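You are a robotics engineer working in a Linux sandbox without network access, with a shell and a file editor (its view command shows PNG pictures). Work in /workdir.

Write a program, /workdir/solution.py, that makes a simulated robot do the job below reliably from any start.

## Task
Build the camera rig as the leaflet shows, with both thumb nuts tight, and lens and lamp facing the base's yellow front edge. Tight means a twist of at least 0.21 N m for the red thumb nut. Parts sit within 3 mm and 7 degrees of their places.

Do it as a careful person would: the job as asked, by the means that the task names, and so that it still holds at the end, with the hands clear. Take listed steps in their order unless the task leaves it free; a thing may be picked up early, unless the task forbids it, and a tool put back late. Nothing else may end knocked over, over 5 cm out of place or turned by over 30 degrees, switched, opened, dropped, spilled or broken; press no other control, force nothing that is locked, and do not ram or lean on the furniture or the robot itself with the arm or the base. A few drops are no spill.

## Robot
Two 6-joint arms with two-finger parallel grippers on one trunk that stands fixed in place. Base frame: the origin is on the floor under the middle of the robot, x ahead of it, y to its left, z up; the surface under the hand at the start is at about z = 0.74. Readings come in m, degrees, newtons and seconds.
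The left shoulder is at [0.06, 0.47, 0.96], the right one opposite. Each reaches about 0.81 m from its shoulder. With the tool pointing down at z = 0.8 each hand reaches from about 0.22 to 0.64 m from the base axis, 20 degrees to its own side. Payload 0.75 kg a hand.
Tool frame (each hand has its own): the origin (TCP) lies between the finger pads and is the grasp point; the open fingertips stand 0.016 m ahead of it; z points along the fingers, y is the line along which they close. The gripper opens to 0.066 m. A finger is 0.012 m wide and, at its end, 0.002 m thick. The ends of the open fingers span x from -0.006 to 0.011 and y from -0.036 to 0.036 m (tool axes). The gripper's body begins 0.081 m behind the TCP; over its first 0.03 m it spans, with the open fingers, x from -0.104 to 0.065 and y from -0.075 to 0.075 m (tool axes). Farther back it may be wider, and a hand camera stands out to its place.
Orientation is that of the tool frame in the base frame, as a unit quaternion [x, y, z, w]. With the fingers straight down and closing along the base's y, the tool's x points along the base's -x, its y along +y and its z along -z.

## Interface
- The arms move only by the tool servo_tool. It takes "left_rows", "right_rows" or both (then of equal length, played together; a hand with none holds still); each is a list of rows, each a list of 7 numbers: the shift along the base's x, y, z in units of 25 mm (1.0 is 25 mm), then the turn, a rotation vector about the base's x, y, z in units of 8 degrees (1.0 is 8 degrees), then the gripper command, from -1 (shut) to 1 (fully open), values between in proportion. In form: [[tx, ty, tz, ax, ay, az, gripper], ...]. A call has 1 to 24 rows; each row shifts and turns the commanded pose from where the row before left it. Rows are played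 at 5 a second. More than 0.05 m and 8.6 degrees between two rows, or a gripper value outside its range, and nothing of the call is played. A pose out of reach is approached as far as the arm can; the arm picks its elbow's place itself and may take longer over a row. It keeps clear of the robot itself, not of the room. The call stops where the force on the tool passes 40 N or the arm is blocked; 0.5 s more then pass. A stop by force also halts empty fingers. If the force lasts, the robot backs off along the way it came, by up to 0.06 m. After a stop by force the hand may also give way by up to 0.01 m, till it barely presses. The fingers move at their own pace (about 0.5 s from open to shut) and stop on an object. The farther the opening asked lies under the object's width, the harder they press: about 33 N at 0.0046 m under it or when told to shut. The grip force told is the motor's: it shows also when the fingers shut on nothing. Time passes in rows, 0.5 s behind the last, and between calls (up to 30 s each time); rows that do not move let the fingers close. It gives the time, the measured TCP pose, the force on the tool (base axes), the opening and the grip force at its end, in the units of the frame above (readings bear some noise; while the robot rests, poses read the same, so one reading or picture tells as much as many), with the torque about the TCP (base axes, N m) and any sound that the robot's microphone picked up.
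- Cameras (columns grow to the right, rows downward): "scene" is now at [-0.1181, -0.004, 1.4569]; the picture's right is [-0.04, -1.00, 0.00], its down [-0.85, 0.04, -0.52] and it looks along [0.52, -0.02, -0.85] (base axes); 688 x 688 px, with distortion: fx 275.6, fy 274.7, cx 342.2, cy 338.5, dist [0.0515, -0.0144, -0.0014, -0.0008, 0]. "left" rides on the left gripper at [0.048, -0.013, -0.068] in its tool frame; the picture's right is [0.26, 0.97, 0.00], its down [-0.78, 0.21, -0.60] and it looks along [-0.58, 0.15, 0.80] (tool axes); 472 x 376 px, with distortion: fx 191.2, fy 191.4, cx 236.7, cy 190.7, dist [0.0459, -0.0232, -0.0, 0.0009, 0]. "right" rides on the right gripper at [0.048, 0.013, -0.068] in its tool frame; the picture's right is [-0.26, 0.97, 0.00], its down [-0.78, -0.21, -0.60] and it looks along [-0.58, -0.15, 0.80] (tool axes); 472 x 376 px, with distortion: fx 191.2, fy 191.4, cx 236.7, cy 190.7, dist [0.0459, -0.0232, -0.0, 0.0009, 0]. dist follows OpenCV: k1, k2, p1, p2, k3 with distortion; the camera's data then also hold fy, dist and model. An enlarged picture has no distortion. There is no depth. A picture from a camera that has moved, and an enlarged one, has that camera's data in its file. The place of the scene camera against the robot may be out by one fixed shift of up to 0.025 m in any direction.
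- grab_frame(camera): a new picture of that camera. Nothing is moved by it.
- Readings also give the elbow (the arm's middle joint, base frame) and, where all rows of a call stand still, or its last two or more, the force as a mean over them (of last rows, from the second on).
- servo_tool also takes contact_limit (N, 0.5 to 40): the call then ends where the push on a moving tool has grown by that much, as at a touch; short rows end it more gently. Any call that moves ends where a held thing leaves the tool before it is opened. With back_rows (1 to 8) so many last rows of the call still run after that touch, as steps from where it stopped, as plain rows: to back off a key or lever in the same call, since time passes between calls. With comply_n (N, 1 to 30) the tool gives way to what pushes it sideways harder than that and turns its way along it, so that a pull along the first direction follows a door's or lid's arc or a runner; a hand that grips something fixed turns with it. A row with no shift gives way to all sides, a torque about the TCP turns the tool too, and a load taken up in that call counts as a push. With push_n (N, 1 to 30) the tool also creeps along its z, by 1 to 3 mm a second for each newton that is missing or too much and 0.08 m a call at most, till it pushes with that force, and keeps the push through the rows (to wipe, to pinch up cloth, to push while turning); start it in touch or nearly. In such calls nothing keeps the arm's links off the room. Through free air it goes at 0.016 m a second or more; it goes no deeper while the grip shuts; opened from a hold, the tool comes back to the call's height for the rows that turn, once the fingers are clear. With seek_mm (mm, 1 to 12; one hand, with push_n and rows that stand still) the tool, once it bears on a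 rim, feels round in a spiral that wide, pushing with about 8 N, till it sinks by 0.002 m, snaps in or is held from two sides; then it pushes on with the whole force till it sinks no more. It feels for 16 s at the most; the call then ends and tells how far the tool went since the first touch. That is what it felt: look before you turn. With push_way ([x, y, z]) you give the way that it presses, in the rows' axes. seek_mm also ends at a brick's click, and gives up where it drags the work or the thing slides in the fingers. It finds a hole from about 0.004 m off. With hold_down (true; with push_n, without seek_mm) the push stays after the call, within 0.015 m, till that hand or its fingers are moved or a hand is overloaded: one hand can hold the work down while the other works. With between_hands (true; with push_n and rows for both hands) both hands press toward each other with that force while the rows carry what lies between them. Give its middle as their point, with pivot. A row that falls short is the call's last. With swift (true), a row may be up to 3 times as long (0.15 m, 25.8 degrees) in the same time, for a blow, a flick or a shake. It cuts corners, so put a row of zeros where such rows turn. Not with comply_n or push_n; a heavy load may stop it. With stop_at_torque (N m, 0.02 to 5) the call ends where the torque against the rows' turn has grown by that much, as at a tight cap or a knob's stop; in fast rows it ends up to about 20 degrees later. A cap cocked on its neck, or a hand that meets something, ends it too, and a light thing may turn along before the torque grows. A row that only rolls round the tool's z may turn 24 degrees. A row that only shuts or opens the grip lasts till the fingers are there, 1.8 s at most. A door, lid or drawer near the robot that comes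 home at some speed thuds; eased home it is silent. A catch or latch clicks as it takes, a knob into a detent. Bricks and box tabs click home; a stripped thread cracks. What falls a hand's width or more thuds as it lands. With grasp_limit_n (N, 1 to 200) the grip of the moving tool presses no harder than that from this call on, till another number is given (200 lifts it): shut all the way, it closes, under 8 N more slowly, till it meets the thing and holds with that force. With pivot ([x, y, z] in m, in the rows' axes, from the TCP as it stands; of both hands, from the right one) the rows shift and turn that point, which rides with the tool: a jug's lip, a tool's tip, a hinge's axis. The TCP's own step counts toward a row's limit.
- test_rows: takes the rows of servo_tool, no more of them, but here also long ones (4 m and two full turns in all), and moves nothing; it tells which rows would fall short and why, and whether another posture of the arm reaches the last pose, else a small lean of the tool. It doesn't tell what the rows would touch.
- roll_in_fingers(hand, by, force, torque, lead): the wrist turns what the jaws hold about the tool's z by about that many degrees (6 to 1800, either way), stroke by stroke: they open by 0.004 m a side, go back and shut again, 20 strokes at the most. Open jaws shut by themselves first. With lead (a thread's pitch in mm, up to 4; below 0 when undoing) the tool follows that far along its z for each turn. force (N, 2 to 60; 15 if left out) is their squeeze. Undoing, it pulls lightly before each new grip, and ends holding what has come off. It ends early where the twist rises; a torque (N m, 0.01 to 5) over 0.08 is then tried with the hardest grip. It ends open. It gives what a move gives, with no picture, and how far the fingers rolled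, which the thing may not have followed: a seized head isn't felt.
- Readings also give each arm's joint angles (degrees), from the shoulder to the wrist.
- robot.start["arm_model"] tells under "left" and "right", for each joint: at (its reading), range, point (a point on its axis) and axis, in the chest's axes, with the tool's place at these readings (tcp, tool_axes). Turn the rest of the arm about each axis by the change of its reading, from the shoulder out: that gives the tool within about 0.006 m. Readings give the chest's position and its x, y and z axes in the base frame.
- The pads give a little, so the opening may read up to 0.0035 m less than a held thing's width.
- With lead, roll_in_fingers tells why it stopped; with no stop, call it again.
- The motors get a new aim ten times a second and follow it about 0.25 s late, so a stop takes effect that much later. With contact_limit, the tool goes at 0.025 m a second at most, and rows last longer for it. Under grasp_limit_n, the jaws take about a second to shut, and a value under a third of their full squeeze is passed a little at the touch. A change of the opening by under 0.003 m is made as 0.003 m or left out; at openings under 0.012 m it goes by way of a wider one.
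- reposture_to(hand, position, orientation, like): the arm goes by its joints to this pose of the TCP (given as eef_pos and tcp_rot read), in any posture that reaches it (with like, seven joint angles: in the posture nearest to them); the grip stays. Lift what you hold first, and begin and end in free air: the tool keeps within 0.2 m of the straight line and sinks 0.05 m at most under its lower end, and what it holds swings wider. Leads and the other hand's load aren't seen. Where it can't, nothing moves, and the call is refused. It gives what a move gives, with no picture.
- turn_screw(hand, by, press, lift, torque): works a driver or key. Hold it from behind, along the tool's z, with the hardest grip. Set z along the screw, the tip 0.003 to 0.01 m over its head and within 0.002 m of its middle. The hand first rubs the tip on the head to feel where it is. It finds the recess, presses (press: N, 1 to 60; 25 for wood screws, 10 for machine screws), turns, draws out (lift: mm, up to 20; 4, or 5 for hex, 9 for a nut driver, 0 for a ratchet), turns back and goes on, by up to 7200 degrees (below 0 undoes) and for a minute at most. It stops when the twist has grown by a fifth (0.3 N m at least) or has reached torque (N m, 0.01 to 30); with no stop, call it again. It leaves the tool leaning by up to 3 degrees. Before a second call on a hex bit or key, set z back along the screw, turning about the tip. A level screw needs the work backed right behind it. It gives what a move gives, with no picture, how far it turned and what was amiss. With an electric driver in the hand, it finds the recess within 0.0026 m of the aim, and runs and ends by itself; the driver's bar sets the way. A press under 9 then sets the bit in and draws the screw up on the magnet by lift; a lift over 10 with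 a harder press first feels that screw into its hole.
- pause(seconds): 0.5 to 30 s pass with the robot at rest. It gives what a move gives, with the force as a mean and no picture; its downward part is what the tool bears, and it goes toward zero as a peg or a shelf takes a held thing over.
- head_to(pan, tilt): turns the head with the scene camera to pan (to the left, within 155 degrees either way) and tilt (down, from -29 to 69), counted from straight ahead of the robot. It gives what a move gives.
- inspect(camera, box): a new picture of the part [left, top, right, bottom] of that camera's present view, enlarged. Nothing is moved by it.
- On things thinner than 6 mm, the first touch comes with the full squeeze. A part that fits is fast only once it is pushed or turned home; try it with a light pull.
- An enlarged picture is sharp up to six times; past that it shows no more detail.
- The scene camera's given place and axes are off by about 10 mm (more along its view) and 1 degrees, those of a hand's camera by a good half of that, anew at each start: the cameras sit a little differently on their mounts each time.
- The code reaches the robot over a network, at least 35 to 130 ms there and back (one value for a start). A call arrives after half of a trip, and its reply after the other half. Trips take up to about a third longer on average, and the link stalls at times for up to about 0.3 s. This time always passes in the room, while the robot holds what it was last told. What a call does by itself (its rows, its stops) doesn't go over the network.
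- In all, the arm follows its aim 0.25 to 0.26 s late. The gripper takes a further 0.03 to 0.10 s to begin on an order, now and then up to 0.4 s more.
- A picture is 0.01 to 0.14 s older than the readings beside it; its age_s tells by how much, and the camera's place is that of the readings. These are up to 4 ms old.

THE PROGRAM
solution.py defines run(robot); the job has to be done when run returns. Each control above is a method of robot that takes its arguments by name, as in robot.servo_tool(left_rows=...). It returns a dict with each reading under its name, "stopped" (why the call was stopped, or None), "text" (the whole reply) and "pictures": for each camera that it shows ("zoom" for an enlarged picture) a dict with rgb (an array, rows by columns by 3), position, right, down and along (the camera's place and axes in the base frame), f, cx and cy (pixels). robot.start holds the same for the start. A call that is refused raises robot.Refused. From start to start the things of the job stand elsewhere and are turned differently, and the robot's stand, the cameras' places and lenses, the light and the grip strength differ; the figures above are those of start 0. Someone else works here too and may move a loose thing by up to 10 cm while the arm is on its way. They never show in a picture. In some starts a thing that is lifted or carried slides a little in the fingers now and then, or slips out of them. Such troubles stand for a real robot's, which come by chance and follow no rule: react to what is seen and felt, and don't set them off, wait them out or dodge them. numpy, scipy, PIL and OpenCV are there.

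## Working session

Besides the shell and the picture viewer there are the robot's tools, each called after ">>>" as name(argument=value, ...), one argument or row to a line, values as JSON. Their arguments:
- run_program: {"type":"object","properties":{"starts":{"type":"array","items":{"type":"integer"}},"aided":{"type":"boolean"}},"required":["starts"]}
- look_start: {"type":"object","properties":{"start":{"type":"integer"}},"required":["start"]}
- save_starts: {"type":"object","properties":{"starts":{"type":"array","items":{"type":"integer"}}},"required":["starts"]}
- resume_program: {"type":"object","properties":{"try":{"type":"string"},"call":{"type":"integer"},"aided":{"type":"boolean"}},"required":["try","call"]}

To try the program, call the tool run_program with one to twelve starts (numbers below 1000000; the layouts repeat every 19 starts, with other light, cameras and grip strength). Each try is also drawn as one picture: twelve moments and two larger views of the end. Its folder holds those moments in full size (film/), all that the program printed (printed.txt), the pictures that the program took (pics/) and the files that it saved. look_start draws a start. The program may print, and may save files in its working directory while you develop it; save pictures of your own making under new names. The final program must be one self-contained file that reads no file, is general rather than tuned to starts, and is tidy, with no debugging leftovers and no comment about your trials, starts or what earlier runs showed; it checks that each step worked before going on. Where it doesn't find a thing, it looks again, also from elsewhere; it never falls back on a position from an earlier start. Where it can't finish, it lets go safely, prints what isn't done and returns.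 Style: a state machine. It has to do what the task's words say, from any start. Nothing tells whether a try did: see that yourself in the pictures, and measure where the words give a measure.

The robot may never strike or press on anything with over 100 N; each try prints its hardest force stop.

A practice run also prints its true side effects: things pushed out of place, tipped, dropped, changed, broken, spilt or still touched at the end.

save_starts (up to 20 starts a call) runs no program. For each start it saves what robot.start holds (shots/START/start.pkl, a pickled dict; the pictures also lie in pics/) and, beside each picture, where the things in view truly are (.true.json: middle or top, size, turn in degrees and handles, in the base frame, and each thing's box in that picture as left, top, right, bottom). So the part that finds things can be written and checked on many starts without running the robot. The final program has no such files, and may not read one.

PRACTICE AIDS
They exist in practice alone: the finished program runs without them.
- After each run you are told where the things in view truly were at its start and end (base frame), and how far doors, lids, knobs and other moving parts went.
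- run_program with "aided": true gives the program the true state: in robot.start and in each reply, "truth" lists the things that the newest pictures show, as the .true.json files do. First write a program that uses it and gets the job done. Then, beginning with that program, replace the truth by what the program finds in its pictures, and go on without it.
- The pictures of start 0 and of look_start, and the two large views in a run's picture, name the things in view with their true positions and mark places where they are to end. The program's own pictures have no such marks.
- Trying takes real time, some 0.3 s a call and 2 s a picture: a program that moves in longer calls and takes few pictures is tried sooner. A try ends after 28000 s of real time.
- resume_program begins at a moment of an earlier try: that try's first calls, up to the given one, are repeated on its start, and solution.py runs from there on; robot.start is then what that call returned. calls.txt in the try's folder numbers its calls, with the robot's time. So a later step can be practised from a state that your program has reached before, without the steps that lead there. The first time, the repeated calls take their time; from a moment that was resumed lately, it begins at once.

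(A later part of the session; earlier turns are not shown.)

```bash
cd /workdir && cat src/40_arms.py src/45_cameras.py
```

```text
# ---------------------------------------------------------------- arms

UPPER_ARM, FOREARM, WRIST = np.array([0.06, 0, 0.3]), 0.3, 0.2
JOINT_LOW = np.array([-170, -95, 27, -165, 12, -170]) * DEG
JOINT_HIGH = np.array([170, 67, 165, 165, 122, 170]) * DEG
STIFFNESS = np.array([72, 240, 200, 55, 120, 20])
WIDEST = 0.066
PAD = np.array([2.5, 0, 11]) * MM


def finger_shapes(side):
    """A finger's pointed end and its root; side is 1 or -1 along the tool's y."""
    def level(z, back, front, inner, outer):
        outline = np.array([[front, outer], [back, outer], [back, inner], [front, inner]]) * [1, side]
        return z, outline[::side]
    end = Piece([level(-33.4, -18.1, 18.2, 4.3, 22.9), level(15.5, -1.6, 8.7, 0, 0.6)], BLACK)
    root = Piece([level(-66, -19, 26, 7, 25), level(-58, -22, 29, 6.5, 25), level(-48, -21, 27, 5, 25),
                  level(-33, -18.5, 19, 3.8, 23.5)], BLACK)
    return Shape(end), Shape(root, block((32, 19, 16), (2, 16 * side, -82), BLACK))


FINGERS = {side: finger_shapes(side) for side in (-1, 1)}
PALM = Shape(block((48, 150, 30), (2, 0, -111), BLACK), block((64, 56, 110), (-4, 0, -222), BLACK),
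             block((54, 48, 52), (-78, 0, -143), BLACK), block((30, 30, 25), (-42, 0, -135), BLACK),
             block((24, 30, 12), (36, 0, -90), BLACK))
HAND_CAMERA = Shape(block((18, 18, 20), (0, 0, -18), BLACK))
LINK = Shape(block((56, 60, 330), (0, 0, -15), BLACK))


def forward(q):
    """The tool's pose, from the shoulder, at these joint angles (one set, or a stack of them)."""
    q = np.moveaxis(np.asarray(q), -1, 0)
    upper = rot_z(q[0]) @ rot_y(q[1])
    fore = upper @ rot_y(q[2])
    R = fore @ rot_z(q[3]) @ rot_y(q[4]) @ rot_z(q[5])
    return pose(upper @ UPPER_ARM + FOREARM * fore[..., 2] + WRIST * R[..., 2], R)


def backward(T):
    """The joint angles for a pose from the shoulder; out of reach, the arm is stretched toward it."""
    R = T[..., :3, :3]
    x, y, z = np.moveaxis(T[..., :3, 3] - WRIST * R[..., 2], -1, 0)
    upper, crook, out = norm(UPPER_ARM), np.arctan2(UPPER_ARM[0], UPPER_ARM[2]), np.hypot(x, y)
    bend = np.arccos(np.clip((out ** 2 + z ** 2 - upper ** 2 - FOREARM ** 2) / (2 * upper * FOREARM), -1, 1))
    pan = np.arctan2(y, x)
    lean = np.arctan2(out, z) - np.arctan2(FOREARM * np.sin(bend), upper + FOREARM * np.cos(bend)) - crook
    M = np.swapaxes(rot_z(pan) @ rot_y(lean + bend + crook), -1, -2) @ R
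    return np.stack([pan, lean, bend + crook, np.arctan2(M[..., 1, 2], M[..., 0, 2]),
                     np.arccos(np.clip(M[..., 2, 2], -1, 1)), np.arctan2(M[..., 2, 1], -M[..., 2, 0])], axis=-1)


def jacobian(q):
    """How the tool shifts and turns with each joint."""
    T, moved = forward(q), forward(q + 1e-5 * np.eye(6))
    return np.c_[moved[:, :3, 3] - T[:3, 3], rot_log(moved[:, :3, :3] @ T[:3, :3].T)].T / 1e-5


def leeway(q):
    """How far the joint that is nearest to the end of its useful range is from it."""
    return np.minimum(q - JOINT_LOW, JOINT_HIGH - q).min(axis=-1)


def camera_pose(picture):
    u, _, v = np.linalg.svd(np.c_[picture["right"], picture["down"], picture["along"]])
    return pose(picture["position"], u @ v)


class Lost(Exception):
    """A check has failed; the job goes back to looking."""


class Stopped(Lost):
    """The robot has ended a move by itself."""


class Arm:
    """One arm: it allows for the play of its joints and learns by sight where its hand truly is.

    q is what the motors read and aim is what they are told. error holds the joints' offsets, the
    shoulder's shift against the table, and a small rest that holds only near the present posture.
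    """

    LOCAL_DOUBT = np.r_[[1.0 * MM] * 3, [0.3 * DEG] * 3]

    def __init__(self, robot, side):
        self.robot, self.side = robot, side
        self.shoulder = np.array(robot.start["arm_model"][side]["point"][1]) + robot.start["chest position"]
        self.hand = Body("hand", PALM)
        self.fingers = [Body("finger", FINGERS[s][0], parent=self.hand) for s in (-1, 1)]
        self.camera = Body(side, HAND_CAMERA, parent=self.hand)
        self.links = [Body("link", LINK), Body("link", LINK)]
        roots = [Body("root", FINGERS[s][1], parent=finger) for s, finger in zip((-1, 1), self.fingers)]
        self.bodies = [self.hand, self.camera] + self.fingers + roots + self.links
        self.error = np.zeros(15)
        self.doubt = np.diag(np.r_[np.array([1.2, 0.6, 0.6, 2, 1.5, 2.5]) * DEG, 0.02, 0.02, 0.003, self.LOCAL_DOUBT] ** 2)
        self.lag = np.c_[np.zeros(6), [0.3, 0.5, 0.45, 0.1, 0.08, 0.2], [0, 1.8, 1.5, 0, 1.5, 0]] * DEG
        self.lag_doubt = np.tile(np.diag([0.1, 0.12, 1.5]) ** 2 * DEG ** 2, (6, 1, 1))
        self.q, self.opening, self.held = None, WIDEST, None
        self.read(robot.start)
        self.aim, self.aim_known = self.q.copy(), False
        self.mount = inv(shifted(forward(self.q), self.shoulder)) @ camera_pose(robot.start["pictures"][side])
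        self.camera.local = self.mount

    # What is known of the arm

    def read(self, reply):
        self.angles = list(reply[self.side + "_joint angles"])
        q = np.delete(self.angles, 2) * DEG
        q *= [-1, 1, 1, -1, 1, -1] if self.side == "left" else 1
        if self.q is not None:
            keep = np.r_[np.ones(9), np.full(6, np.exp(-norm(q - self.q) / 0.8))]
            self.error *= keep
            self.doubt = self.doubt * np.outer(keep, keep) + np.diag((1 - keep ** 2) * np.r_[np.zeros(9), self.LOCAL_DOUBT] ** 2)
        self.q, self.width, self.twist = q, reply[self.side + "_width"], reply[self.side + "_wrist_torque"][2]
        for side, finger in zip((-1, 1), self.fingers):
            finger.local = pose((0, side * self.width / 2, 0))
        R = Rotation.from_quat(reply[self.side + "_tcp_rot"]).as_matrix()
        self.read_pose(pose(reply[self.side + "_eef_pos"], R), 0.03 * DEG)

    def read_pose(self, T, doubt):
        """Sharpens the joint angles, which may be out by doubt, with a reading of the tool's pose."""
        scale = np.r_[[0.1 * MM] * 3, [0.04 * DEG] * 3]
        J = jacobian(self.q) / scale[:, None]
        miss = difference(shifted(T, -self.shoulder), forward(self.q)) / scale
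        self.q = self.q + np.linalg.solve(J.T @ J + np.eye(6) / doubt ** 2, J.T @ miss)
        self.place_bodies()

    def place_bodies(self):
        self.hand.local = self.pose_at(self.q)
        q, shoulder = self.q + self.error[:6], self.shoulder + self.error[6:9]
        upper = rot_z(q[0]) @ rot_y(q[1])
        self.links[0].local = pose(shoulder, upper)
        self.links[1].local = pose(shoulder + upper @ UPPER_ARM, upper @ rot_y(q[2]))

    def pose_at(self, q):
        """Where the hand truly is when the motors read q."""
        T = forward(q + self.error[:6])
        return pose(T[..., :3, 3] + self.shoulder + self.error[6:9] + self.error[9:12], rot_exp(self.error[12:]) @ T[..., :3, :3])

    def joints_for(self, T):
        p = T[..., :3, 3] - self.shoulder - self.error[6:9] - self.error[9:12]
        return backward(pose(p, rot_exp(-self.error[12:]) @ T[..., :3, :3])) - self.error[:6]

    def prior(self):
        self.doubt[9:, 9:] += np.diag((0.3 * self.LOCAL_DOUBT) ** 2)
        J = self._effect()
        return Prior(self.hand, covariance=J @ self.doubt @ J.T)

    def learn(self, covariance):
        """Takes in the pose that a fit has given the hand."""
        J, seen = self._effect(), self.hand.local
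        before = J @ self.doubt @ J.T
        gain = self.doubt @ J.T @ np.linalg.inv(before)
        self.doubt = self.doubt - gain @ (before - covariance) @ gain.T
        for _ in range(3):
            self.error = self.error + gain @ difference(seen, self.pose_at(self.q))
        self.place_bodies()

    def _effect(self):
        return np.c_[jacobian(self.q + self.error[:6]), np.eye(6, 3), np.eye(6)]

    # Moving

    def drive(self, path, touching=False, **options):
        """Plays joint angles, one set for each row. A joint that has next to no way to go keeps its aim."""
        steps = np.diff(np.vstack([self.q, path]), axis=0)
        moving = np.abs(path - self.q).max(axis=0) > 0.04 * DEG
        causes = np.array([self._lag_causes(q, step) for q, step in zip(path, steps)])
        aims = np.where(moving, path + dot(causes, self.lag), self.aim)
        if len(path) > 1:
            aims = np.vstack([np.where(moving, aims[0] - steps[0], self.aim), aims])
        self.play(np.vstack([aims, aims[-1]]), **options)
        self.lag_doubt[:, 0, 0] += (0.04 * DEG) ** 2 + (0.002 * norm(steps.sum(axis=0))) ** 2
        if not touching:
            spread = dot(self.lag_doubt, causes[-1][:, None])
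            gain = spread * (moving / (dot(spread, causes[-1]) + (0.08 * DEG) ** 2))[:, None]
            self.lag += gain * (self.aim - self.q - dot(causes[-1], self.lag))[:, None]
            self.lag[:, 1] = np.clip(self.lag[:, 1], 0.03 * DEG, 1.5 * DEG)
            self.lag_doubt -= gain[:, :, None] * spread[:, None]

    @staticmethod
    def _lag_causes(q, step):
        """A joint rests behind its aim by a drift, by its play against the way it went, and by the hand's weight."""
        J = jacobian(q)
        lever = J[2] + np.cross(J[3:].T, forward(q)[:3, :3] @ [-0.02, 0, -0.11])[:, 2]
        return np.c_[np.ones(6), np.sign(step), lever]

    def play(self, aims, **options):
        poses = forward(np.vstack([self.aim, aims]))
        rows = []
        for before, after in zip(poses, poses[1:]):
            step = difference(after, before)
            count = int(max(norm(step[:3]) / 0.048, norm(step[3:]) / (8.4 * DEG))) + 1
            rows += [np.r_[step[:3] / 0.025 / count, step[3:] / (8 * DEG) / count, self.opening / 0.033 - 1].tolist()] * count
        for first in range(0, len(rows), 24):
            reply = self.robot.servo_tool(**{self.side + "_rows": rows[first:first + 24]}, **options)
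            self.read(reply)
            if reply["stopped"]:
                self.forget_aim()
                raise Stopped(f"the {self.side} arm was stopped: {reply['stopped']}")
        self.aim = aims[-1].copy()

    def forget_aim(self):
        """After a call that has moved the aim by itself."""
        self.aim, self.aim_known = self.q + dot(self._lag_causes(self.q, np.zeros(6)), self.lag), False
        self.lag_doubt[:, 0, 0] += (0.6 * DEG) ** 2

    def regain_aim(self):
        """Sets the aim outright, to the present posture; the hand must be in free air."""
        T = shifted(forward(self.q), self.shoulder)
        aim = self.q.copy()
        with contextlib.suppress(self.robot.Refused):
            self.read(self.robot.reposture_to(hand=self.side, position=T[:3, 3].tolist(), like=self.angles,
                                              orientation=Rotation.from_matrix(T[:3, :3]).as_quat().tolist()))
            self.aim, self.aim_known = aim, True
            self.lag[:, 0] = 0

    def swing(self, way):
        """Goes through these joint angles at a brisk pace, easing in and out."""
        way = np.vstack([self.q, way])
        poses = forward(way)
        steps = np.array([difference(b, a) for a, b in zip(poses, poses[1:])])
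        rows = np.max([norm(steps[:, :3]) / 0.03, norm(steps[:, 3:]) / (6 * DEG), np.abs(np.diff(way, axis=0)).max(axis=1) / (7 * DEG)], axis=0)
        clock = np.r_[0, np.cumsum(rows + 1e-6)]
        count = int(clock[-1]) + 3
        speed = np.minimum(np.minimum(np.arange(1, count + 1), np.arange(count, 0, -1) - 0.5), 2.5)
        marks = clock[-1] * np.cumsum(speed) / speed.sum()
        self.drive(np.array([np.interp(marks, clock, joint) for joint in way.T]).T)

    def slide(self, goal, pace=0.012, **options):
        """Takes the hand along a straight line, by pace metres a row."""
        start = self.hand.pose
        step = difference(goal, start)
        count = int(max(norm(step[:3]), 0.15 * norm(step[3:])) / pace) + 1
        path = self.joints_for(np.array([nudged(start, step * (k + 1) / count) for k in range(count)]))
        if leeway(path).min() < -9 * DEG or np.abs(np.diff(np.vstack([self.q, path]), axis=0)).max() > 40 * DEG:
            raise Lost(f"the {self.side} arm cannot reach there")
        self.drive(path, **options)

    def withdraw(self, goal):
        """Goes a short way toward the goal, as far as the joints let it."""
        self.drive(np.linspace(self.q, np.clip(self.joints_for(goal), JOINT_LOW - 5 * DEG, JOINT_HIGH + 5 * DEG), 9)[1:], touching=True)

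    def miss(self, goal, point):
        """How far a point of the hand's frame has to shift, and the hand to turn, to be at the goal."""
        return np.r_[carry(goal, point) - carry(self.hand.pose, point), difference(goal, self.hand.pose)[3:]]

    def settle(self, goal, point, tolerance, tries=4):
        """Brings the hand to the goal. The last bit is left to the wrist, whose steps are the finest."""
        for _ in range(tries):
            miss = self.miss(goal, point) / tolerance
            if np.abs(miss).max() < 1:
                return
            J = jacobian(self.q + self.error[:6])[:, 3:]
            J[:3] += np.cross(J[3:].T, self.hand.pose[:3, :3] @ point).T
            J /= tolerance[:, None]
            turn = np.linalg.lstsq(J, miss, rcond=None)[0]
            if np.abs(miss - J @ turn).max() < 0.8:
                self.drive((self.q + np.r_[0, 0, 0, turn])[None])
            else:
                self.slide(goal)

    def tow(self, goals):
        """Pulls a heavy thing through these poses of the hand, leading by as much as the arm trails.

        The hand bears some of the weight, which eases the pull.
        """
        path, easing = self.joints_for(goals), self.joints_for(shifted(goals, 0.008 * UP))
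        lead, end = self.aim - self.q, goals[-1, :3, 3]
        way = unit(end - goals[0, :3, 3])
        for k in list(range(1, len(path), 2)) + [-1] * 4:
            if (end - self.hand.pose[:3, 3]) @ way < 4 * MM:
                break
            try:
                self.play(np.linspace(self.aim, easing[k] + lead, 6)[1:])
            except Stopped:
                return
            lead = np.clip(lead + 0.6 * (path[k] - self.q), -6 * DEG, 6 * DEG)

    def press(self, force, point):
        """Aims so that a point of the hand pushes straight down with this force; at zero, the arm is relaxed."""
        load = -force * np.r_[UP, np.cross(self.hand.pose[:3, :3] @ point, UP)]
        aim = self.q + dot(self._lag_causes(self.q, np.zeros(6)), self.lag) + load @ jacobian(self.q) / STIFFNESS
        self.play(np.linspace(self.aim, aim, 4)[[1, 2, 3, 3]])

    def roll(self, angle, **options):
        """Turns the last joint alone, to this angle."""
        count = int(abs(angle - self.aim[5]) / (8 * DEG)) + 1
        self.play(np.linspace(self.aim, np.r_[self.aim[:5], angle], count + 1)[1:], **options)

    def set_fingers(self, opening, **options):
        self.opening = min(opening, WIDEST)
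        self.play(np.tile(self.aim, (3, 1)), **options)


# ---------------------------------------------------------------- looking

class Cameras:
    """Takes pictures and hands them on as views without distortion."""

    def __init__(self, robot, arms):
        self.robot, self.arms = robot, arms
        self.head, self.head_told = Body("scene"), np.eye(4)
        self.lenses = {name: {k: v for k, v in picture.items() if k != "rgb"} for name, picture in robot.start["pictures"].items()}
        self.maps = {}
        for name, picture in robot.start["pictures"].items():
            lens = np.array([[picture["f"], 0, picture["cx"]], [0, picture.get("fy", picture["f"]), picture["cy"]], [0, 0, 1]])
            plain = np.array([[picture["f"], 0, picture["cx"]], [0, picture["f"], picture["cy"]], [0, 0, 1]])
            dist = np.array(picture.get("dist", np.zeros(5)), float)
            self.maps[name] = cv2.initUndistortRectifyMap(lens, dist, None, plain, picture["rgb"].shape[1::-1], cv2.CV_32FC2)[0]

    def aim_head(self, pan, tilt):
        """Turns the head, and keeps what has been learnt of how the camera sits on it."""
        self.robot.head_to(pan=pan, tilt=tilt)
        told = camera_pose(self.robot.grab_frame(camera="scene")["pictures"]["scene"])
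        self.head.local, self.head_told = told @ inv(self.head_told) @ self.head.local, told

    def whole(self, camera):
        picture = self.robot.grab_frame(camera=camera.name)["pictures"][camera.name]
        rgb = cv2.remap(picture["rgb"], self.maps[camera.name], None, cv2.INTER_CUBIC, borderMode=cv2.BORDER_REPLICATE)
        return self._view(camera, picture, rgb)

    def close_up(self, camera, points):
        """An enlarged view that holds these points as far as the camera does."""
        lens, bent = self.lenses[camera.name], self.maps[camera.name]
        size = np.array(bent.shape[1::-1])
        local = carry(inv(camera.pose), points)
        pixels = local[:, :2] / np.maximum(local[:, 2:], 0.01) * lens["f"] + [lens["cx"], lens["cy"]]
        x, y = np.clip(pixels, 0, size - 1).astype(int).T
        low, high = bent[y, x].min(axis=0), bent[y, x].max(axis=0)
        half = size / 2 * np.clip(((high - low) / size).max(), 1 / 6, 1)
        middle = np.clip((low + high) / 2, half, size - half)
        box = np.r_[middle - half, middle + half].round().astype(int).tolist()
        picture = self.robot.inspect(camera=camera.name, box=box)["pictures"]["zoom"]
        return self._view(camera, picture, picture["rgb"])

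    def _view(self, camera, picture, rgb):
        if camera.name in self.arms:
            arm = self.arms[camera.name]
            arm.read_pose(camera_pose(picture) @ inv(arm.mount), 0.06 * DEG)
        return View(camera, rgb, picture["f"], picture["cx"], picture["cy"])

    def calibrate(self, arm):
        """Finds where the hand's camera sits against the fingers, from their outlines at three openings."""
        backdrop = Body("backdrop", Shape(block((4000, 4000, 10), (0, 0, 250), GREY)), parent=arm.hand)
        shots, scenes = [], []
        for opening in (0.018, 0.042, WIDEST):
            arm.set_fingers(opening)
            fingers = [Body("finger", FINGERS[s][0], pose((0, s * arm.width / 2, 0)), arm.hand) for s in (-1, 1)]
            roots = [Body("root", FINGERS[s][1], parent=finger) for s, finger in zip((-1, 1), fingers)]
            shots.append((self.whole(arm.camera), fingers, fingers + roots + [backdrop]))
        prior, found = Prior(arm.camera, 5, 0.4, arm.mount), []
        for start in itertools.product((-7 * MM, 0, 7 * MM), repeat=3):
            arm.camera.local = shifted(arm.mount, start)
            fit = Fit(shots, [prior], ((4, 5), (2, 4)), 40)
            found.append((fit.agreement(), arm.camera.local))
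        arm.camera.local = max(found, key=lambda f: f[0])[1]
        return Fit(shots, [prior], ((2, 4), (1, 4), (1, 3))).agreement()
```

```bash
cd /workdir && cat src/50_bench.py
```

```text
# ---------------------------------------------------------------- the table and the things on it

PLAINEST_FIRST = (BLUE, GREEN, RED, AMBER, YELLOW, BLACK, WHITE, METAL)


class Part(Body):
    """A thing of the job. It is to end at seat, in its carrier's frame, going the last depth mm inside a fit.

    It is seated once it is taken to be there, and done once that has been checked. A nut stands proud till it is tight.
    """

    def __init__(self, kind, carrier=None, seat=(0, 0, 0), depth=0):
        super().__init__(kind.name, kind.shape)
        self.kind, self.carrier, self.seat, self.depth = kind, carrier, pose(np.array(seat) * MM), depth * MM
        self.found = self.seated = self.done = self.tight = False
        self.rest, self.rivals, self.refuted, self.proud = np.eye(4), [], [], 0.0

    @property
    def home(self):
        return self.carrier.pose @ self.seat

    @property
    def spin(self):
        """The turn about the upright that is free in a round part."""
        return rot_z(np.arctan2(self.local[1, 0], self.local[0, 0]) * self.kind.round)

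    def seat_on(self, base):
        return self.seat if self.carrier is base else self.carrier.seat_on(base) @ self.seat

    def lay(self, T):
        """Notes that it lies loose like this: on a level floor, it keeps this height and this lean."""
        self.put(T)
        self.rest, self.seated, self.done = T, False, False

    def sit(self, T):
        self.put(T, self.carrier)
        self.found = self.seated = True

    def relabel(self, twin):
        """Takes the part to lie in a pose that looks the same."""
        self.local, self.rest = self.local @ twin, self.rest @ twin

    def astray(self):
        """How far it is from its seat: the shift and the turn, without the spin of a round part."""
        home = self.home
        if self.kind.round:
            return np.r_[self.pose[:3, 3] - home[:3, 3], np.cross(home[:3, 2], self.pose[:3, 2])]
        return difference(self.pose, home)

    def ruled_out(self):
        """Whether a hand's camera has twice failed to show the part in this pose."""
        return sum(self.kind.apart(self.pose, T) < 0.01 for T in self.refuted) > 1

    def remoteness(self, T):
        """A rough measure of how much is left to do from this pose: to right the part, and to bring it near."""
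        return 10 * angle_between((T @ self.kind.twins)[:, :3, 2], UP).min() + 20 * norm(T[:3, 3] - self.home[:3, 3])

    def in_place(self):
        astray = self.astray()
        return norm(astray[:2]) < 5 * MM and abs(astray[2] - self.proud) < 2.5 * MM and norm(astray[3:]) < 6 * DEG

    def prior(self, slack=1.0):
        if self.seated:
            home = pose(self.seat[:3, 3] + self.proud * UP, self.spin)
            return Prior(self, 0.5 * slack, np.array([0.7, 0.7, 5 if self.kind.round else 0.7]) * slack, home)
        if self.parent is not None:
            return Prior(self, np.array([1.2, 0.5, 1.2]) * slack, np.array([1, 3, 1]) * slack, pivot=PAD)
        turn = difference(self.local, self.rest)[5]
        level = pose(np.r_[self.local[:2, 3], self.rest[2, 3]], rot_z(turn) @ self.rest[:3, :3])
        if not self.kind.large:
            return Prior(self, np.array([2, 2, 0.5]) * slack, np.array([0.6, 0.6, 2]) * slack, level, self.centre)
        return Prior(self, (1.5 * slack, 1.5 * slack, 0.2), (0.05, 0.05, 0.7 * slack), level)


def level_of(floor):
    return floor.pose[2, 3] + floor.shape.high[2]


class Chart:
    """A map of the table from the scene camera: how far each place is from its edge and from tall things."""

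    CORNER, CELL, SIZE = np.array([0.15, -0.85]), 0.004, (200, 370)

    def __init__(self, view, known=None):
        pixels = self.pixels(view, TABLE_Z)
        wood = self._opened(cv2.remap(view.likeness(WOOD), pixels, None, cv2.INTER_LINEAR) > 0.4, 5)
        _, labels, stats, _ = cv2.connectedComponentsWithStats(wood)
        largest = (labels == 1 + stats[1:, cv2.CC_STAT_AREA].argmax()).astype(np.uint8)
        top = cv2.fillConvexPoly(np.zeros_like(wood), cv2.convexHull(cv2.findNonZero(self._opened(largest, 11))), 1)
        tall = np.zeros_like(wood)
        if known:
            hidden = cast(known, view.camera.pose[:3, 3], view.rays(pixels.reshape(-1, 2)))[2].reshape(self.SIZE) >= 0
            tall = self._opened((top > largest) & ~hidden, 17)
        self.from_edge, self.from_tall = self.distances(top), self.distances(1 - tall)

    def points(self, z):
        return np.dstack([self.CORNER + np.dstack(np.indices(self.SIZE)) * self.CELL, np.full(self.SIZE, z)])

    def pixels(self, view, z):
        return view.project(self.points(z))[0].astype(np.float32)

    def distances(self, inside):
        """How far each cell lies within an area; below zero outside it."""
        return (ndimage.distance_transform_edt(inside) - ndimage.distance_transform_edt(inside == 0)) * self.CELL

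    def oblongs(self, view, size):
        """Poses in which a flat box of this half size may lie, the likeliest first: the table shows round its rim, and not within."""
        wood = cv2.remap(view.likeness(WOOD), self.pixels(view, TABLE_Z + size[2] / 2), None, cv2.INTER_LINEAR)
        yaws, around, scores = np.arange(0, np.pi, 5 * DEG), np.dstack(np.mgrid[-52:53, -52:53]) * self.CELL, []
        for yaw in yaws:
            out = (np.abs(around @ rot_z(yaw)[:2, :2]) - size[:2]).max(axis=-1)
            inner, outer = (cv2.filter2D(wood, -1, band / band.sum()) for band in (np.abs(out + 0.014) < 0.008, np.abs(out - 0.011) < 0.008))
            scores.append((1 - inner) * outer * (self.from_edge > 0.04))
        best, turn = np.max(scores, axis=0), yaws[np.argmax(scores, axis=0)]
        for _ in range(20):
            i, j = np.unravel_index(best.argmax(), best.shape)
            best[max(i - 8, 0):i + 9, max(j - 8, 0):j + 9] = 0
            yield pose(np.r_[self.CORNER + np.array([i, j]) * self.CELL, TABLE_Z], rot_z(turn[i, j]))

    @staticmethod
    def _opened(mask, size):
        return cv2.morphologyEx(mask.astype(np.uint8), cv2.MORPH_OPEN, np.ones((size, size), np.uint8))

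    def at(self, grid, points):
        cells = np.round((points[..., :2] - self.CORNER) / self.CELL).astype(int)
        return grid[tuple(np.moveaxis(np.clip(cells, 0, np.array(self.SIZE) - 1), -1, 0))]

    def free(self, points):
        return np.minimum(self.at(self.from_edge, points), self.at(self.from_tall, points))


class Bench:
    """The model of the table: the base, the trays and the parts, in the order of the leaflet."""

    def __init__(self, arms):
        self.arms, self.chart = arms, None
        self.table = Body("table", Shape(block((1400, 3000, 30), (800, 0, -30), WOOD)), pose(TABLE_Z * UP))
        self.base, self.trays = Part(BASE), [Part(TRAY), Part(TRAY)]
        battery = Part(BATTERY, self.base, (0, -32.2, 21), 9)
        self.posts = [Part(POST, self.base, (x, y, z - 20), 20) for x, y, z in POST_HOLES]
        self.bar = Part(BAR, self.base, (0, 30, 95), 24)
        self.nuts = [Part(NUT, post, (0, 0, 99), 10) for post in self.posts]
        lamp, cradle, mic = (Part(kind, self.bar, (at[0], 0, 2), 12) for kind, at in zip((LAMP, CRADLE, MIC), BAR_HOLES))
        self.parts = [battery, *self.posts, self.bar, *self.nuts, lamp, cradle, mic,
                      Part(FILTER, lamp, (0, -7.7, 24), 44), Part(CAMERA, cradle, (0, 0, 29), 9),
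                      Part(WINDSCREEN, mic, (0, 0, 52), 27)]

    @property
    def things(self):
        return [part for part in [self.base] + self.trays + self.parts if part.found]

    @property
    def scene(self):
        return [self.table] + self.things + [body for arm in self.arms.values() for body in arm.bodies]

    @property
    def floors(self):
        return [self.table] + [part for part in self.trays + [self.base] if part.found] + [self.bar] * self.bar.seated

    def floor_under(self, points):
        """The surface under each point, as an index into floors."""
        which = np.zeros(len(points), int)
        for index, floor in enumerate(self.floors[1:], 1):
            local = carry(inv(floor.pose), points)
            which[np.all(np.abs(local[:, :2]) < floor.shape.high[:2], axis=1)] = index
        return which

    def overlaps(self, part):
        """Whether the part's core lies inside another thing."""
        core = carry(part.pose, part.shape.centre + 0.5 * (part.kind.skin - part.shape.centre)) + 0.3 * part.kind.sunk * UP
        return any(other.shape.distance(carry(inv(other.pose), core)).min() < -2 * MM for other in self.things
                   if part not in other.lineage() and norm(other.centre - part.centre) < other.shape.radius + part.shape.radius)


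class Search:
    """Looks for one part in some views of the table, in every way in which it may stand or lie."""

    def __init__(self, bench, part, views):
        self.was_found, part.found = part.found, False
        self.bench, self.part, self.kind, self.views = bench, part, part.kind, views
        self.scene = bench.scene
        self.strange = {view: self._strangeness(view) for view in views}

    def _strangeness(self, view):
        """For each pixel, how little it looks like the floor that the model has there; zero on known things."""
        small, eye = view.reduced(4), view.camera.pose[:3, 3]
        rays = small.rays(np.dstack(np.meshgrid(*map(np.arange, small.size))).reshape(-1, 2))
        far, _, which = cast(self.scene, eye, rays)
        met = eye + rays * np.minimum(far, 9)[:, None]
        logs, strange = np.log(small.image + 15).reshape(-1, 3), np.zeros(len(rays), np.float32)
        for floor in self.bench.floors:
            here = (which == self.scene.index(floor)) & (met[:, 2] > level_of(floor) - MM) & (self.bench.chart.free(met) > 0.006)
            if here.any():
                change = logs[here] - np.median(logs[here], axis=0)
                light = change.mean(axis=1, keepdims=True)
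                strange[here] = np.maximum(ramp(norm(change - light), 0.08, 0.16), ramp(np.abs(light[:, 0] + 0.05), 0.15, 0.3))
        return cv2.resize(strange.reshape(small.size[::-1]), tuple(view.size))

    def _spots(self):
        """The places at which the part's paints show, the clearest first."""
        radius = self.kind.shape.radius
        grid = np.mgrid[0.2:0.85:0.008, -0.75:0.6:0.008, 0:1].reshape(3, -1).T + (TABLE_Z + 0.03) * UP
        shown = np.zeros(len(grid))
        for view in self.views:
            paints = {self.kind.paint, BLACK} if self.kind.paint in (WHITE, METAL) else {self.kind.paint}
            shows = self.strange[view] * np.max([view.likeness(paint) for paint in paints], axis=0)
            shows = cv2.resize(shows, None, fx=0.25, fy=0.25, interpolation=cv2.INTER_AREA)
            size = radius * view.f / (view.camera.pose[2, 3] - TABLE_Z)
            shows = cv2.GaussianBlur(shows, (0, 0), 0.07 * size, borderType=cv2.BORDER_CONSTANT)
            pixels = view.project(grid)[0]
            seen = view.holds(pixels, 2)
            shown[seen] = np.maximum(shown[seen], shows[tuple((pixels[seen] / 4).astype(int).T[::-1])])
        for _ in range(40):
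            if shown.max() > 0.04:
                spot = grid[shown.argmax()]
                shown[norm(grid - spot) < 0.7 * radius] = 0
                yield spot

    def _guesses(self, spot):
        """Slides the part's outline over the picture round a spot; the best places come first."""
        bench, part, kind, guesses = self.bench, self.part, self.kind, []
        view = best_view(self.views, spot)
        view = view.reduced(1 + (kind.shape.radius * view.f > 14 * view.project(spot)[1]))
        pixel, depth = view.project(spot)
        reach = int(0.8 * kind.shape.radius * view.f / depth) + 3
        for index in np.unique(bench.floor_under(spot + circle(0.06, 8) @ np.eye(2, 3))):
            floor, stances = bench.floors[index], [rest[:2] for rest in kind.rests]
            if floor in bench.trays and kind.sunk:
                stances = stances + [(pose(-kind.sunk * UP), 2 * np.pi / kind.turns)]
            for rest, repeat in stances:
                height = level_of(floor) + carry(rest, kind.shape.centre)[2]
                for yaw in np.linspace(0, repeat, int(repeat / min(0.35, 0.022 / kind.shape.radius)) + 1, endpoint=False):
                    part.put(pose(R=rot_z(yaw)) @ rest)
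                    part.put(shifted(part.pose, view.on_level(pixel, height)[0] - part.centre))
                    score, shift, _ = best_slide(Outline(view, [part], [part, floor], 3.0, 70), reach)
                    part.put(shifted(part.pose, view.on_level(pixel + shift, height)[0] - part.centre))
                    if bench.floor_under(part.centre[None])[0] == index:
                        favour = 1 + 0.1 * (rest[2, 2] > 0.99)
                        guesses.append((score * favour, part.pose, favour))
        return [guess[1:] for guess in sorted(guesses, key=lambda guess: -guess[0])]

    def _batches(self):
        """Poses to try, each with its favour, place by place."""
        if self.kind.large:
            return ([(T, 1), (T @ pose(R=rot_z(np.pi)), 1)] for T in self.bench.chart.oblongs(self.views[0], self.kind.shape.high))
        slots = [(tray.pose @ twin @ slot, 1.4) for tray in self.bench.trays if tray.found for twin in TRAY.twins for slot in self.kind.slots]
        shown = [(T, favour) for T, favour in slots if best_view(self.views, T[:3, 3]).shows(T[:3, 3])]
        return itertools.chain([shown], map(self._guesses, self._spots()))

    def _possible(self):
        part = self.part
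        return not self.bench.overlaps(part) and not part.ruled_out()

    def worth(self):
        """How well the part, where it is now, explains the picture: by its edges, and by its paints."""
        part, view, scene = self.part, best_view(self.views, self.part.centre), self.scene + [self.part]
        edges = support([Outline(view, [part], scene, 2.5).match(3)], part)
        corners = view.project(carry(part.pose, part.shape.corners))[0]
        pixels = np.dstack(np.meshgrid(*np.linspace(corners.min(axis=0) - 8, corners.max(axis=0) + 8, 48).T)).reshape(-1, 2)
        pixels = pixels[view.holds(pixels)]
        _, paints, which = cast(scene, view.camera.pose[:3, 3], view.rays(pixels))
        x, y = np.round(pixels).astype(int).T
        mine, strange = which == len(self.scene), self.strange[view][y, x]
        trust = 0.7 if self.kind.paint in (METAL, WHITE) else 0.4
        shares = [(view.likeness(paint)[y, x] * np.maximum(strange, trust))[mine & (paints == paint)] for paint in np.unique(paints[mine])]
        inside = sum(share.mean() * len(share) ** 0.5 for share in shares) / (sum(len(share) ** 0.5 for share in shares) + 1)
        spilt = (view.likeness(self.kind.paint)[y, x] * strange)[~mine].sum() / (mine.sum() + 1)
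        return edges * (inside - 0.5 * spilt)

    def refine(self):
        part, view = self.part, best_view(self.views, self.part.centre)
        prior = Prior(part, (10, 10, 15 if self.kind.large else 1), (1, 1, 10))
        Fit([(view, [part], self.scene + [part])], [prior], ((2, 4), (1, 3), (1, 3)), 200)
        return self.worth()

    def _levelled(self, rest):
        """The pose with the height and the lean of rest that shows where the part does now."""
        part, view = self.part, best_view(self.views, self.part.centre)
        centre = view.on_level(view.project(part.centre)[0], carry(rest, part.shape.centre)[2])[0]
        return pose(centre, rot_z(difference(part.pose, rest)[5]) @ rest[:3, :3]) @ pose(-part.shape.centre)

    def run(self):
        """Lays the part at the place that suits the pictures best, and notes other places that nearly do."""
        part = self.part
        results = [(max(1.1 * self.worth(), 0.21) if self.was_found else 0, part.pose)]
        for batch in self._batches():
            tried = 0
            for T, favour in batch:
                part.put(T)
                if tried < 8 and self._possible():
                    tried += 1
                    worth = favour * self.refine()
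                    part.put(self._levelled(T))
                    results.append((worth * self._possible(), part.pose))
            results.sort(key=lambda result: -result[0])
            if results[0][0] > 0.42:
                break
        part.found, part.rivals = results[0][0] > 0.2, []
        part.lay(results[0][1])
        for worth, T in results[1:]:
            if worth > 0.75 * results[0][0] and all(self.kind.apart(T, other) > 5 * MM for other in [part.pose] + part.rivals):
                part.rivals.append(T)
        return results[0][0]
```

```bash
cd /workdir && cat src/60_sight.py
```

```text
class Sight:
    """Keeps the model in step with what the cameras show."""

    def __init__(self, cameras, bench):
        self.cameras, self.bench = cameras, bench

    # With the scene camera

    def tiles(self):
        return [self.cameras.close_up(self.cameras.head, np.array([[x, y + side, TABLE_Z + 0.02] for x in (0.22, 0.75) for side in (-0.24, 0.24)]))
                for y in (0.34, -0.03, -0.4)]

    def survey(self, with_parts=True):
        """Looks over the table, and searches for each loose thing that is not where the model has it."""
        bench, whole, tiles = self.bench, self.cameras.whole(self.cameras.head), self.tiles()
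        large, first = [bench.base] + bench.trays, not bench.base.found
        if first:
            bench.chart = Chart(whole)
        for part in large:
            if not part.found or firmness(self._fit_things(tiles, [part], 4).outlines, part) < 0.3:
                Search(bench, part, [whole]).run()
        large = [part for part in large if part.found]
        if not bench.base.found:
            raise Lost("the base is not in sight")
        head = Prior(whole.camera, (2, 2, 20), (1, 1, 0.1)) if first else Prior(whole.camera, 0.3, 0.03)
        outlines = self._fit_things(tiles, large, 15, head).outlines
        for part in large:
            if firmness(outlines, part) < 0.5:
                self.recapture([best_view(tiles, part.centre)], part, 24)
        self._fit_things(tiles, large, 4, head)
        if first:
            bench.chart = Chart(whole, large)
        if with_parts:
            loose = sorted((part for part in bench.parts if not part.seated), key=lambda part: PLAINEST_FIRST.index(part.kind.paint))
            for part in loose:
                part.found = part.found and not part.ruled_out() and Search(bench, part, tiles).refine() > 0.25
            for part in loose:
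                if not part.found:
                    Search(bench, part, tiles).run()

    def doubtful(self):
        """The seated parts that the scene camera does not show in their seats; a part that it does show vouches for its carriers."""
        seated = [part for part in self.bench.parts if part.seated]
        corners = np.concatenate([carry(part.pose, part.shape.corners) for part in seated + [self.bench.base]])
        view = self.cameras.close_up(self.cameras.head, corners)
        fit = self._fit_things([view], [self.bench.base] + seated, 2, Prior(view.camera, 0.3, 0.05))
        shown = [part for part in seated if firmness(fit.outlines, part) > 0.2 and part.in_place()]
        return [part for part in seated if not any(part in other.lineage() for other in shown)]

    def _fit_things(self, views, things, slack, *priors):
        scene = self.bench.scene
        return Fit([(view, things, scene) for view in views], [thing.prior(slack) for thing in things] + list(priors), ((2, 4), (1, 4), (1, 3)))

    # With a hand's camera

    def views(self, arm, part=None, goal=None):
        """A part is looked at closely; on the way to its goal it is also watched by the scene camera."""
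        views = [self.cameras.whole(arm.camera)]
        if part is not None and not part.kind.large:
            points = np.concatenate([carry(T, part.shape.corners) for T in (part.pose, part.pose if goal is None else goal)])
            views.append(self.cameras.close_up(arm.camera, points.mean(axis=0) + 1.2 * (points - points.mean(axis=0))))
            if goal is not None:
                views.append(self.cameras.close_up(self.cameras.head, np.r_[points, [self.bench.base.centre]]))
        return views

    def look(self, arm, part, slack=1.0, goal=None):
        """Fits the model to new pictures, and tells whether they show the part where the model then has it."""
        views, expected = self.views(arm, part, goal), part.local
        outlines = self.register(arm, views, part, slack)
        poor = support(outlines, part) < 0.58 or firmness(outlines, part) < 0.42 or part.kind.apart(part.local, expected) > 3 * MM
        if poor or part.rivals:
            self.recapture(views, part, 24 * poor)
            outlines = self.register(arm, views, part, slack)
        return support(outlines, part) > 0.33 and firmness(outlines, part) > 0.12

    def confirm(self, arm, part, slack=1.0, goal=None):
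        if not self.look(arm, part, slack, goal):
            part.refuted += [part.pose] * (part.parent is None)
            raise Lost(f"the {part.name} is not where it should be")

    def seek(self, arm, part):
        """Searches for a missing part in what the hand's camera shows, and tells how well it was found."""
        views, part.found = self.views(arm), False
        self.register(arm, views)
        return Search(self.bench, part, views).run()

    def in_view(self, view):
        """The things that a view shows large enough to be fitted."""
        things, scene_view = [], view.camera is self.cameras.head
        for thing in self.bench.things:
            pixels, depth = view.project(carry(thing.pose, thing.kind.skin[::7]))
            near = scene_view | (depth > 0.02) & (depth < (0.5 if thing.kind.large else 0.3))
            if np.mean(view.holds(pixels) & near) > 0.1:
                things.append(thing)
        return things

    def register(self, arm, views, part=None, slack=1.0):
        """Fits the hand and the things before it to the views; what the pictures do not bear out is taken back."""
        scene, head = self.bench.scene, self.cameras.head
        shots = [(view, self.in_view(view), scene) for view in views]
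        if not shots[0][1]:
            return []
        things = [thing for thing in self.bench.things if any(thing in shot[1] for shot in shots)]
        before = {body: body.local for body in things + [arm.hand, head]}
        priors = [arm.prior()] + [thing.prior(slack if thing is part else 1) for thing in things]
        doubt = np.sqrt(priors[0].covariance.diagonal())
        reach = 3 * (norm(doubt[3:]) + norm(doubt[:3]) / 0.2) / 1.7
        marks = [thing for thing in shots[0][1] if thing is not arm.held]
        if marks and reach > 5 * DEG:
            aim_camera(views[0], marks, scene, arm.hand, reach)
            Fit(shots[:1], priors[:1], ((4, 4), (2, 6), (2, 4)), 120)
        Fit(shots[:1], priors, ((4, 5),) * (slack > 3) + ((2, 4), (1, 4)), 150)
        if views[-1].camera is head and shots[-1][1]:
            priors.append(Prior(head, 1, 0.2))
            Fit(shots[-1:], priors[-1:], ((2, 6),), 120)
        fit = Fit([shot for shot in shots if shot[1]], priors, ((1, 6), (1, 4), (1, 3)), 250)
        borne = fit.agreement() > 0.35 and (part is None or support(fit.outlines, part) > 0.33)
        for body, local in before.items():
            if not borne or body in things and support(fit.outlines, body) < 0.2:
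                body.local = local
        if borne:
            arm.learn(fit.covariance(arm.hand))
        return fit.outlines

    def recapture(self, views, part, count):
        """Tries a part in the poses that the search could not rule out, and in so many others nearby."""
        shots, found = [(view, [part], self.bench.scene) for view in views], []
        covariance, start = part.prior(4).covariance, part.local
        steps = np.random.default_rng(0).multivariate_normal(np.zeros(6), covariance, count)
        trials = [(start, part.rest, 0.06)] + [(T, T, 0) for T in part.rivals] + [(nudged(start, step), part.rest, 0) for step in steps]
        for part.local, part.rest, favour in trials:
            Fit(shots[:1], [part.prior(4)], ((4, 5), (2, 4)), 60)
            outlines = Fit(shots, [part.prior(3)], ((1, 5), (1, 3)), 100).outlines
            possible = part.parent or not self.bench.overlaps(part)
            found.append((support(outlines, part) + firmness(outlines, part) + favour if possible else 0, part.local, part.rest))
        worth, local, rest = max(found, key=lambda trial: trial[0])
        part.local, part.rest = (local, rest) if worth > 0.7 else trials[0][:2]
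        part.rivals = []
```

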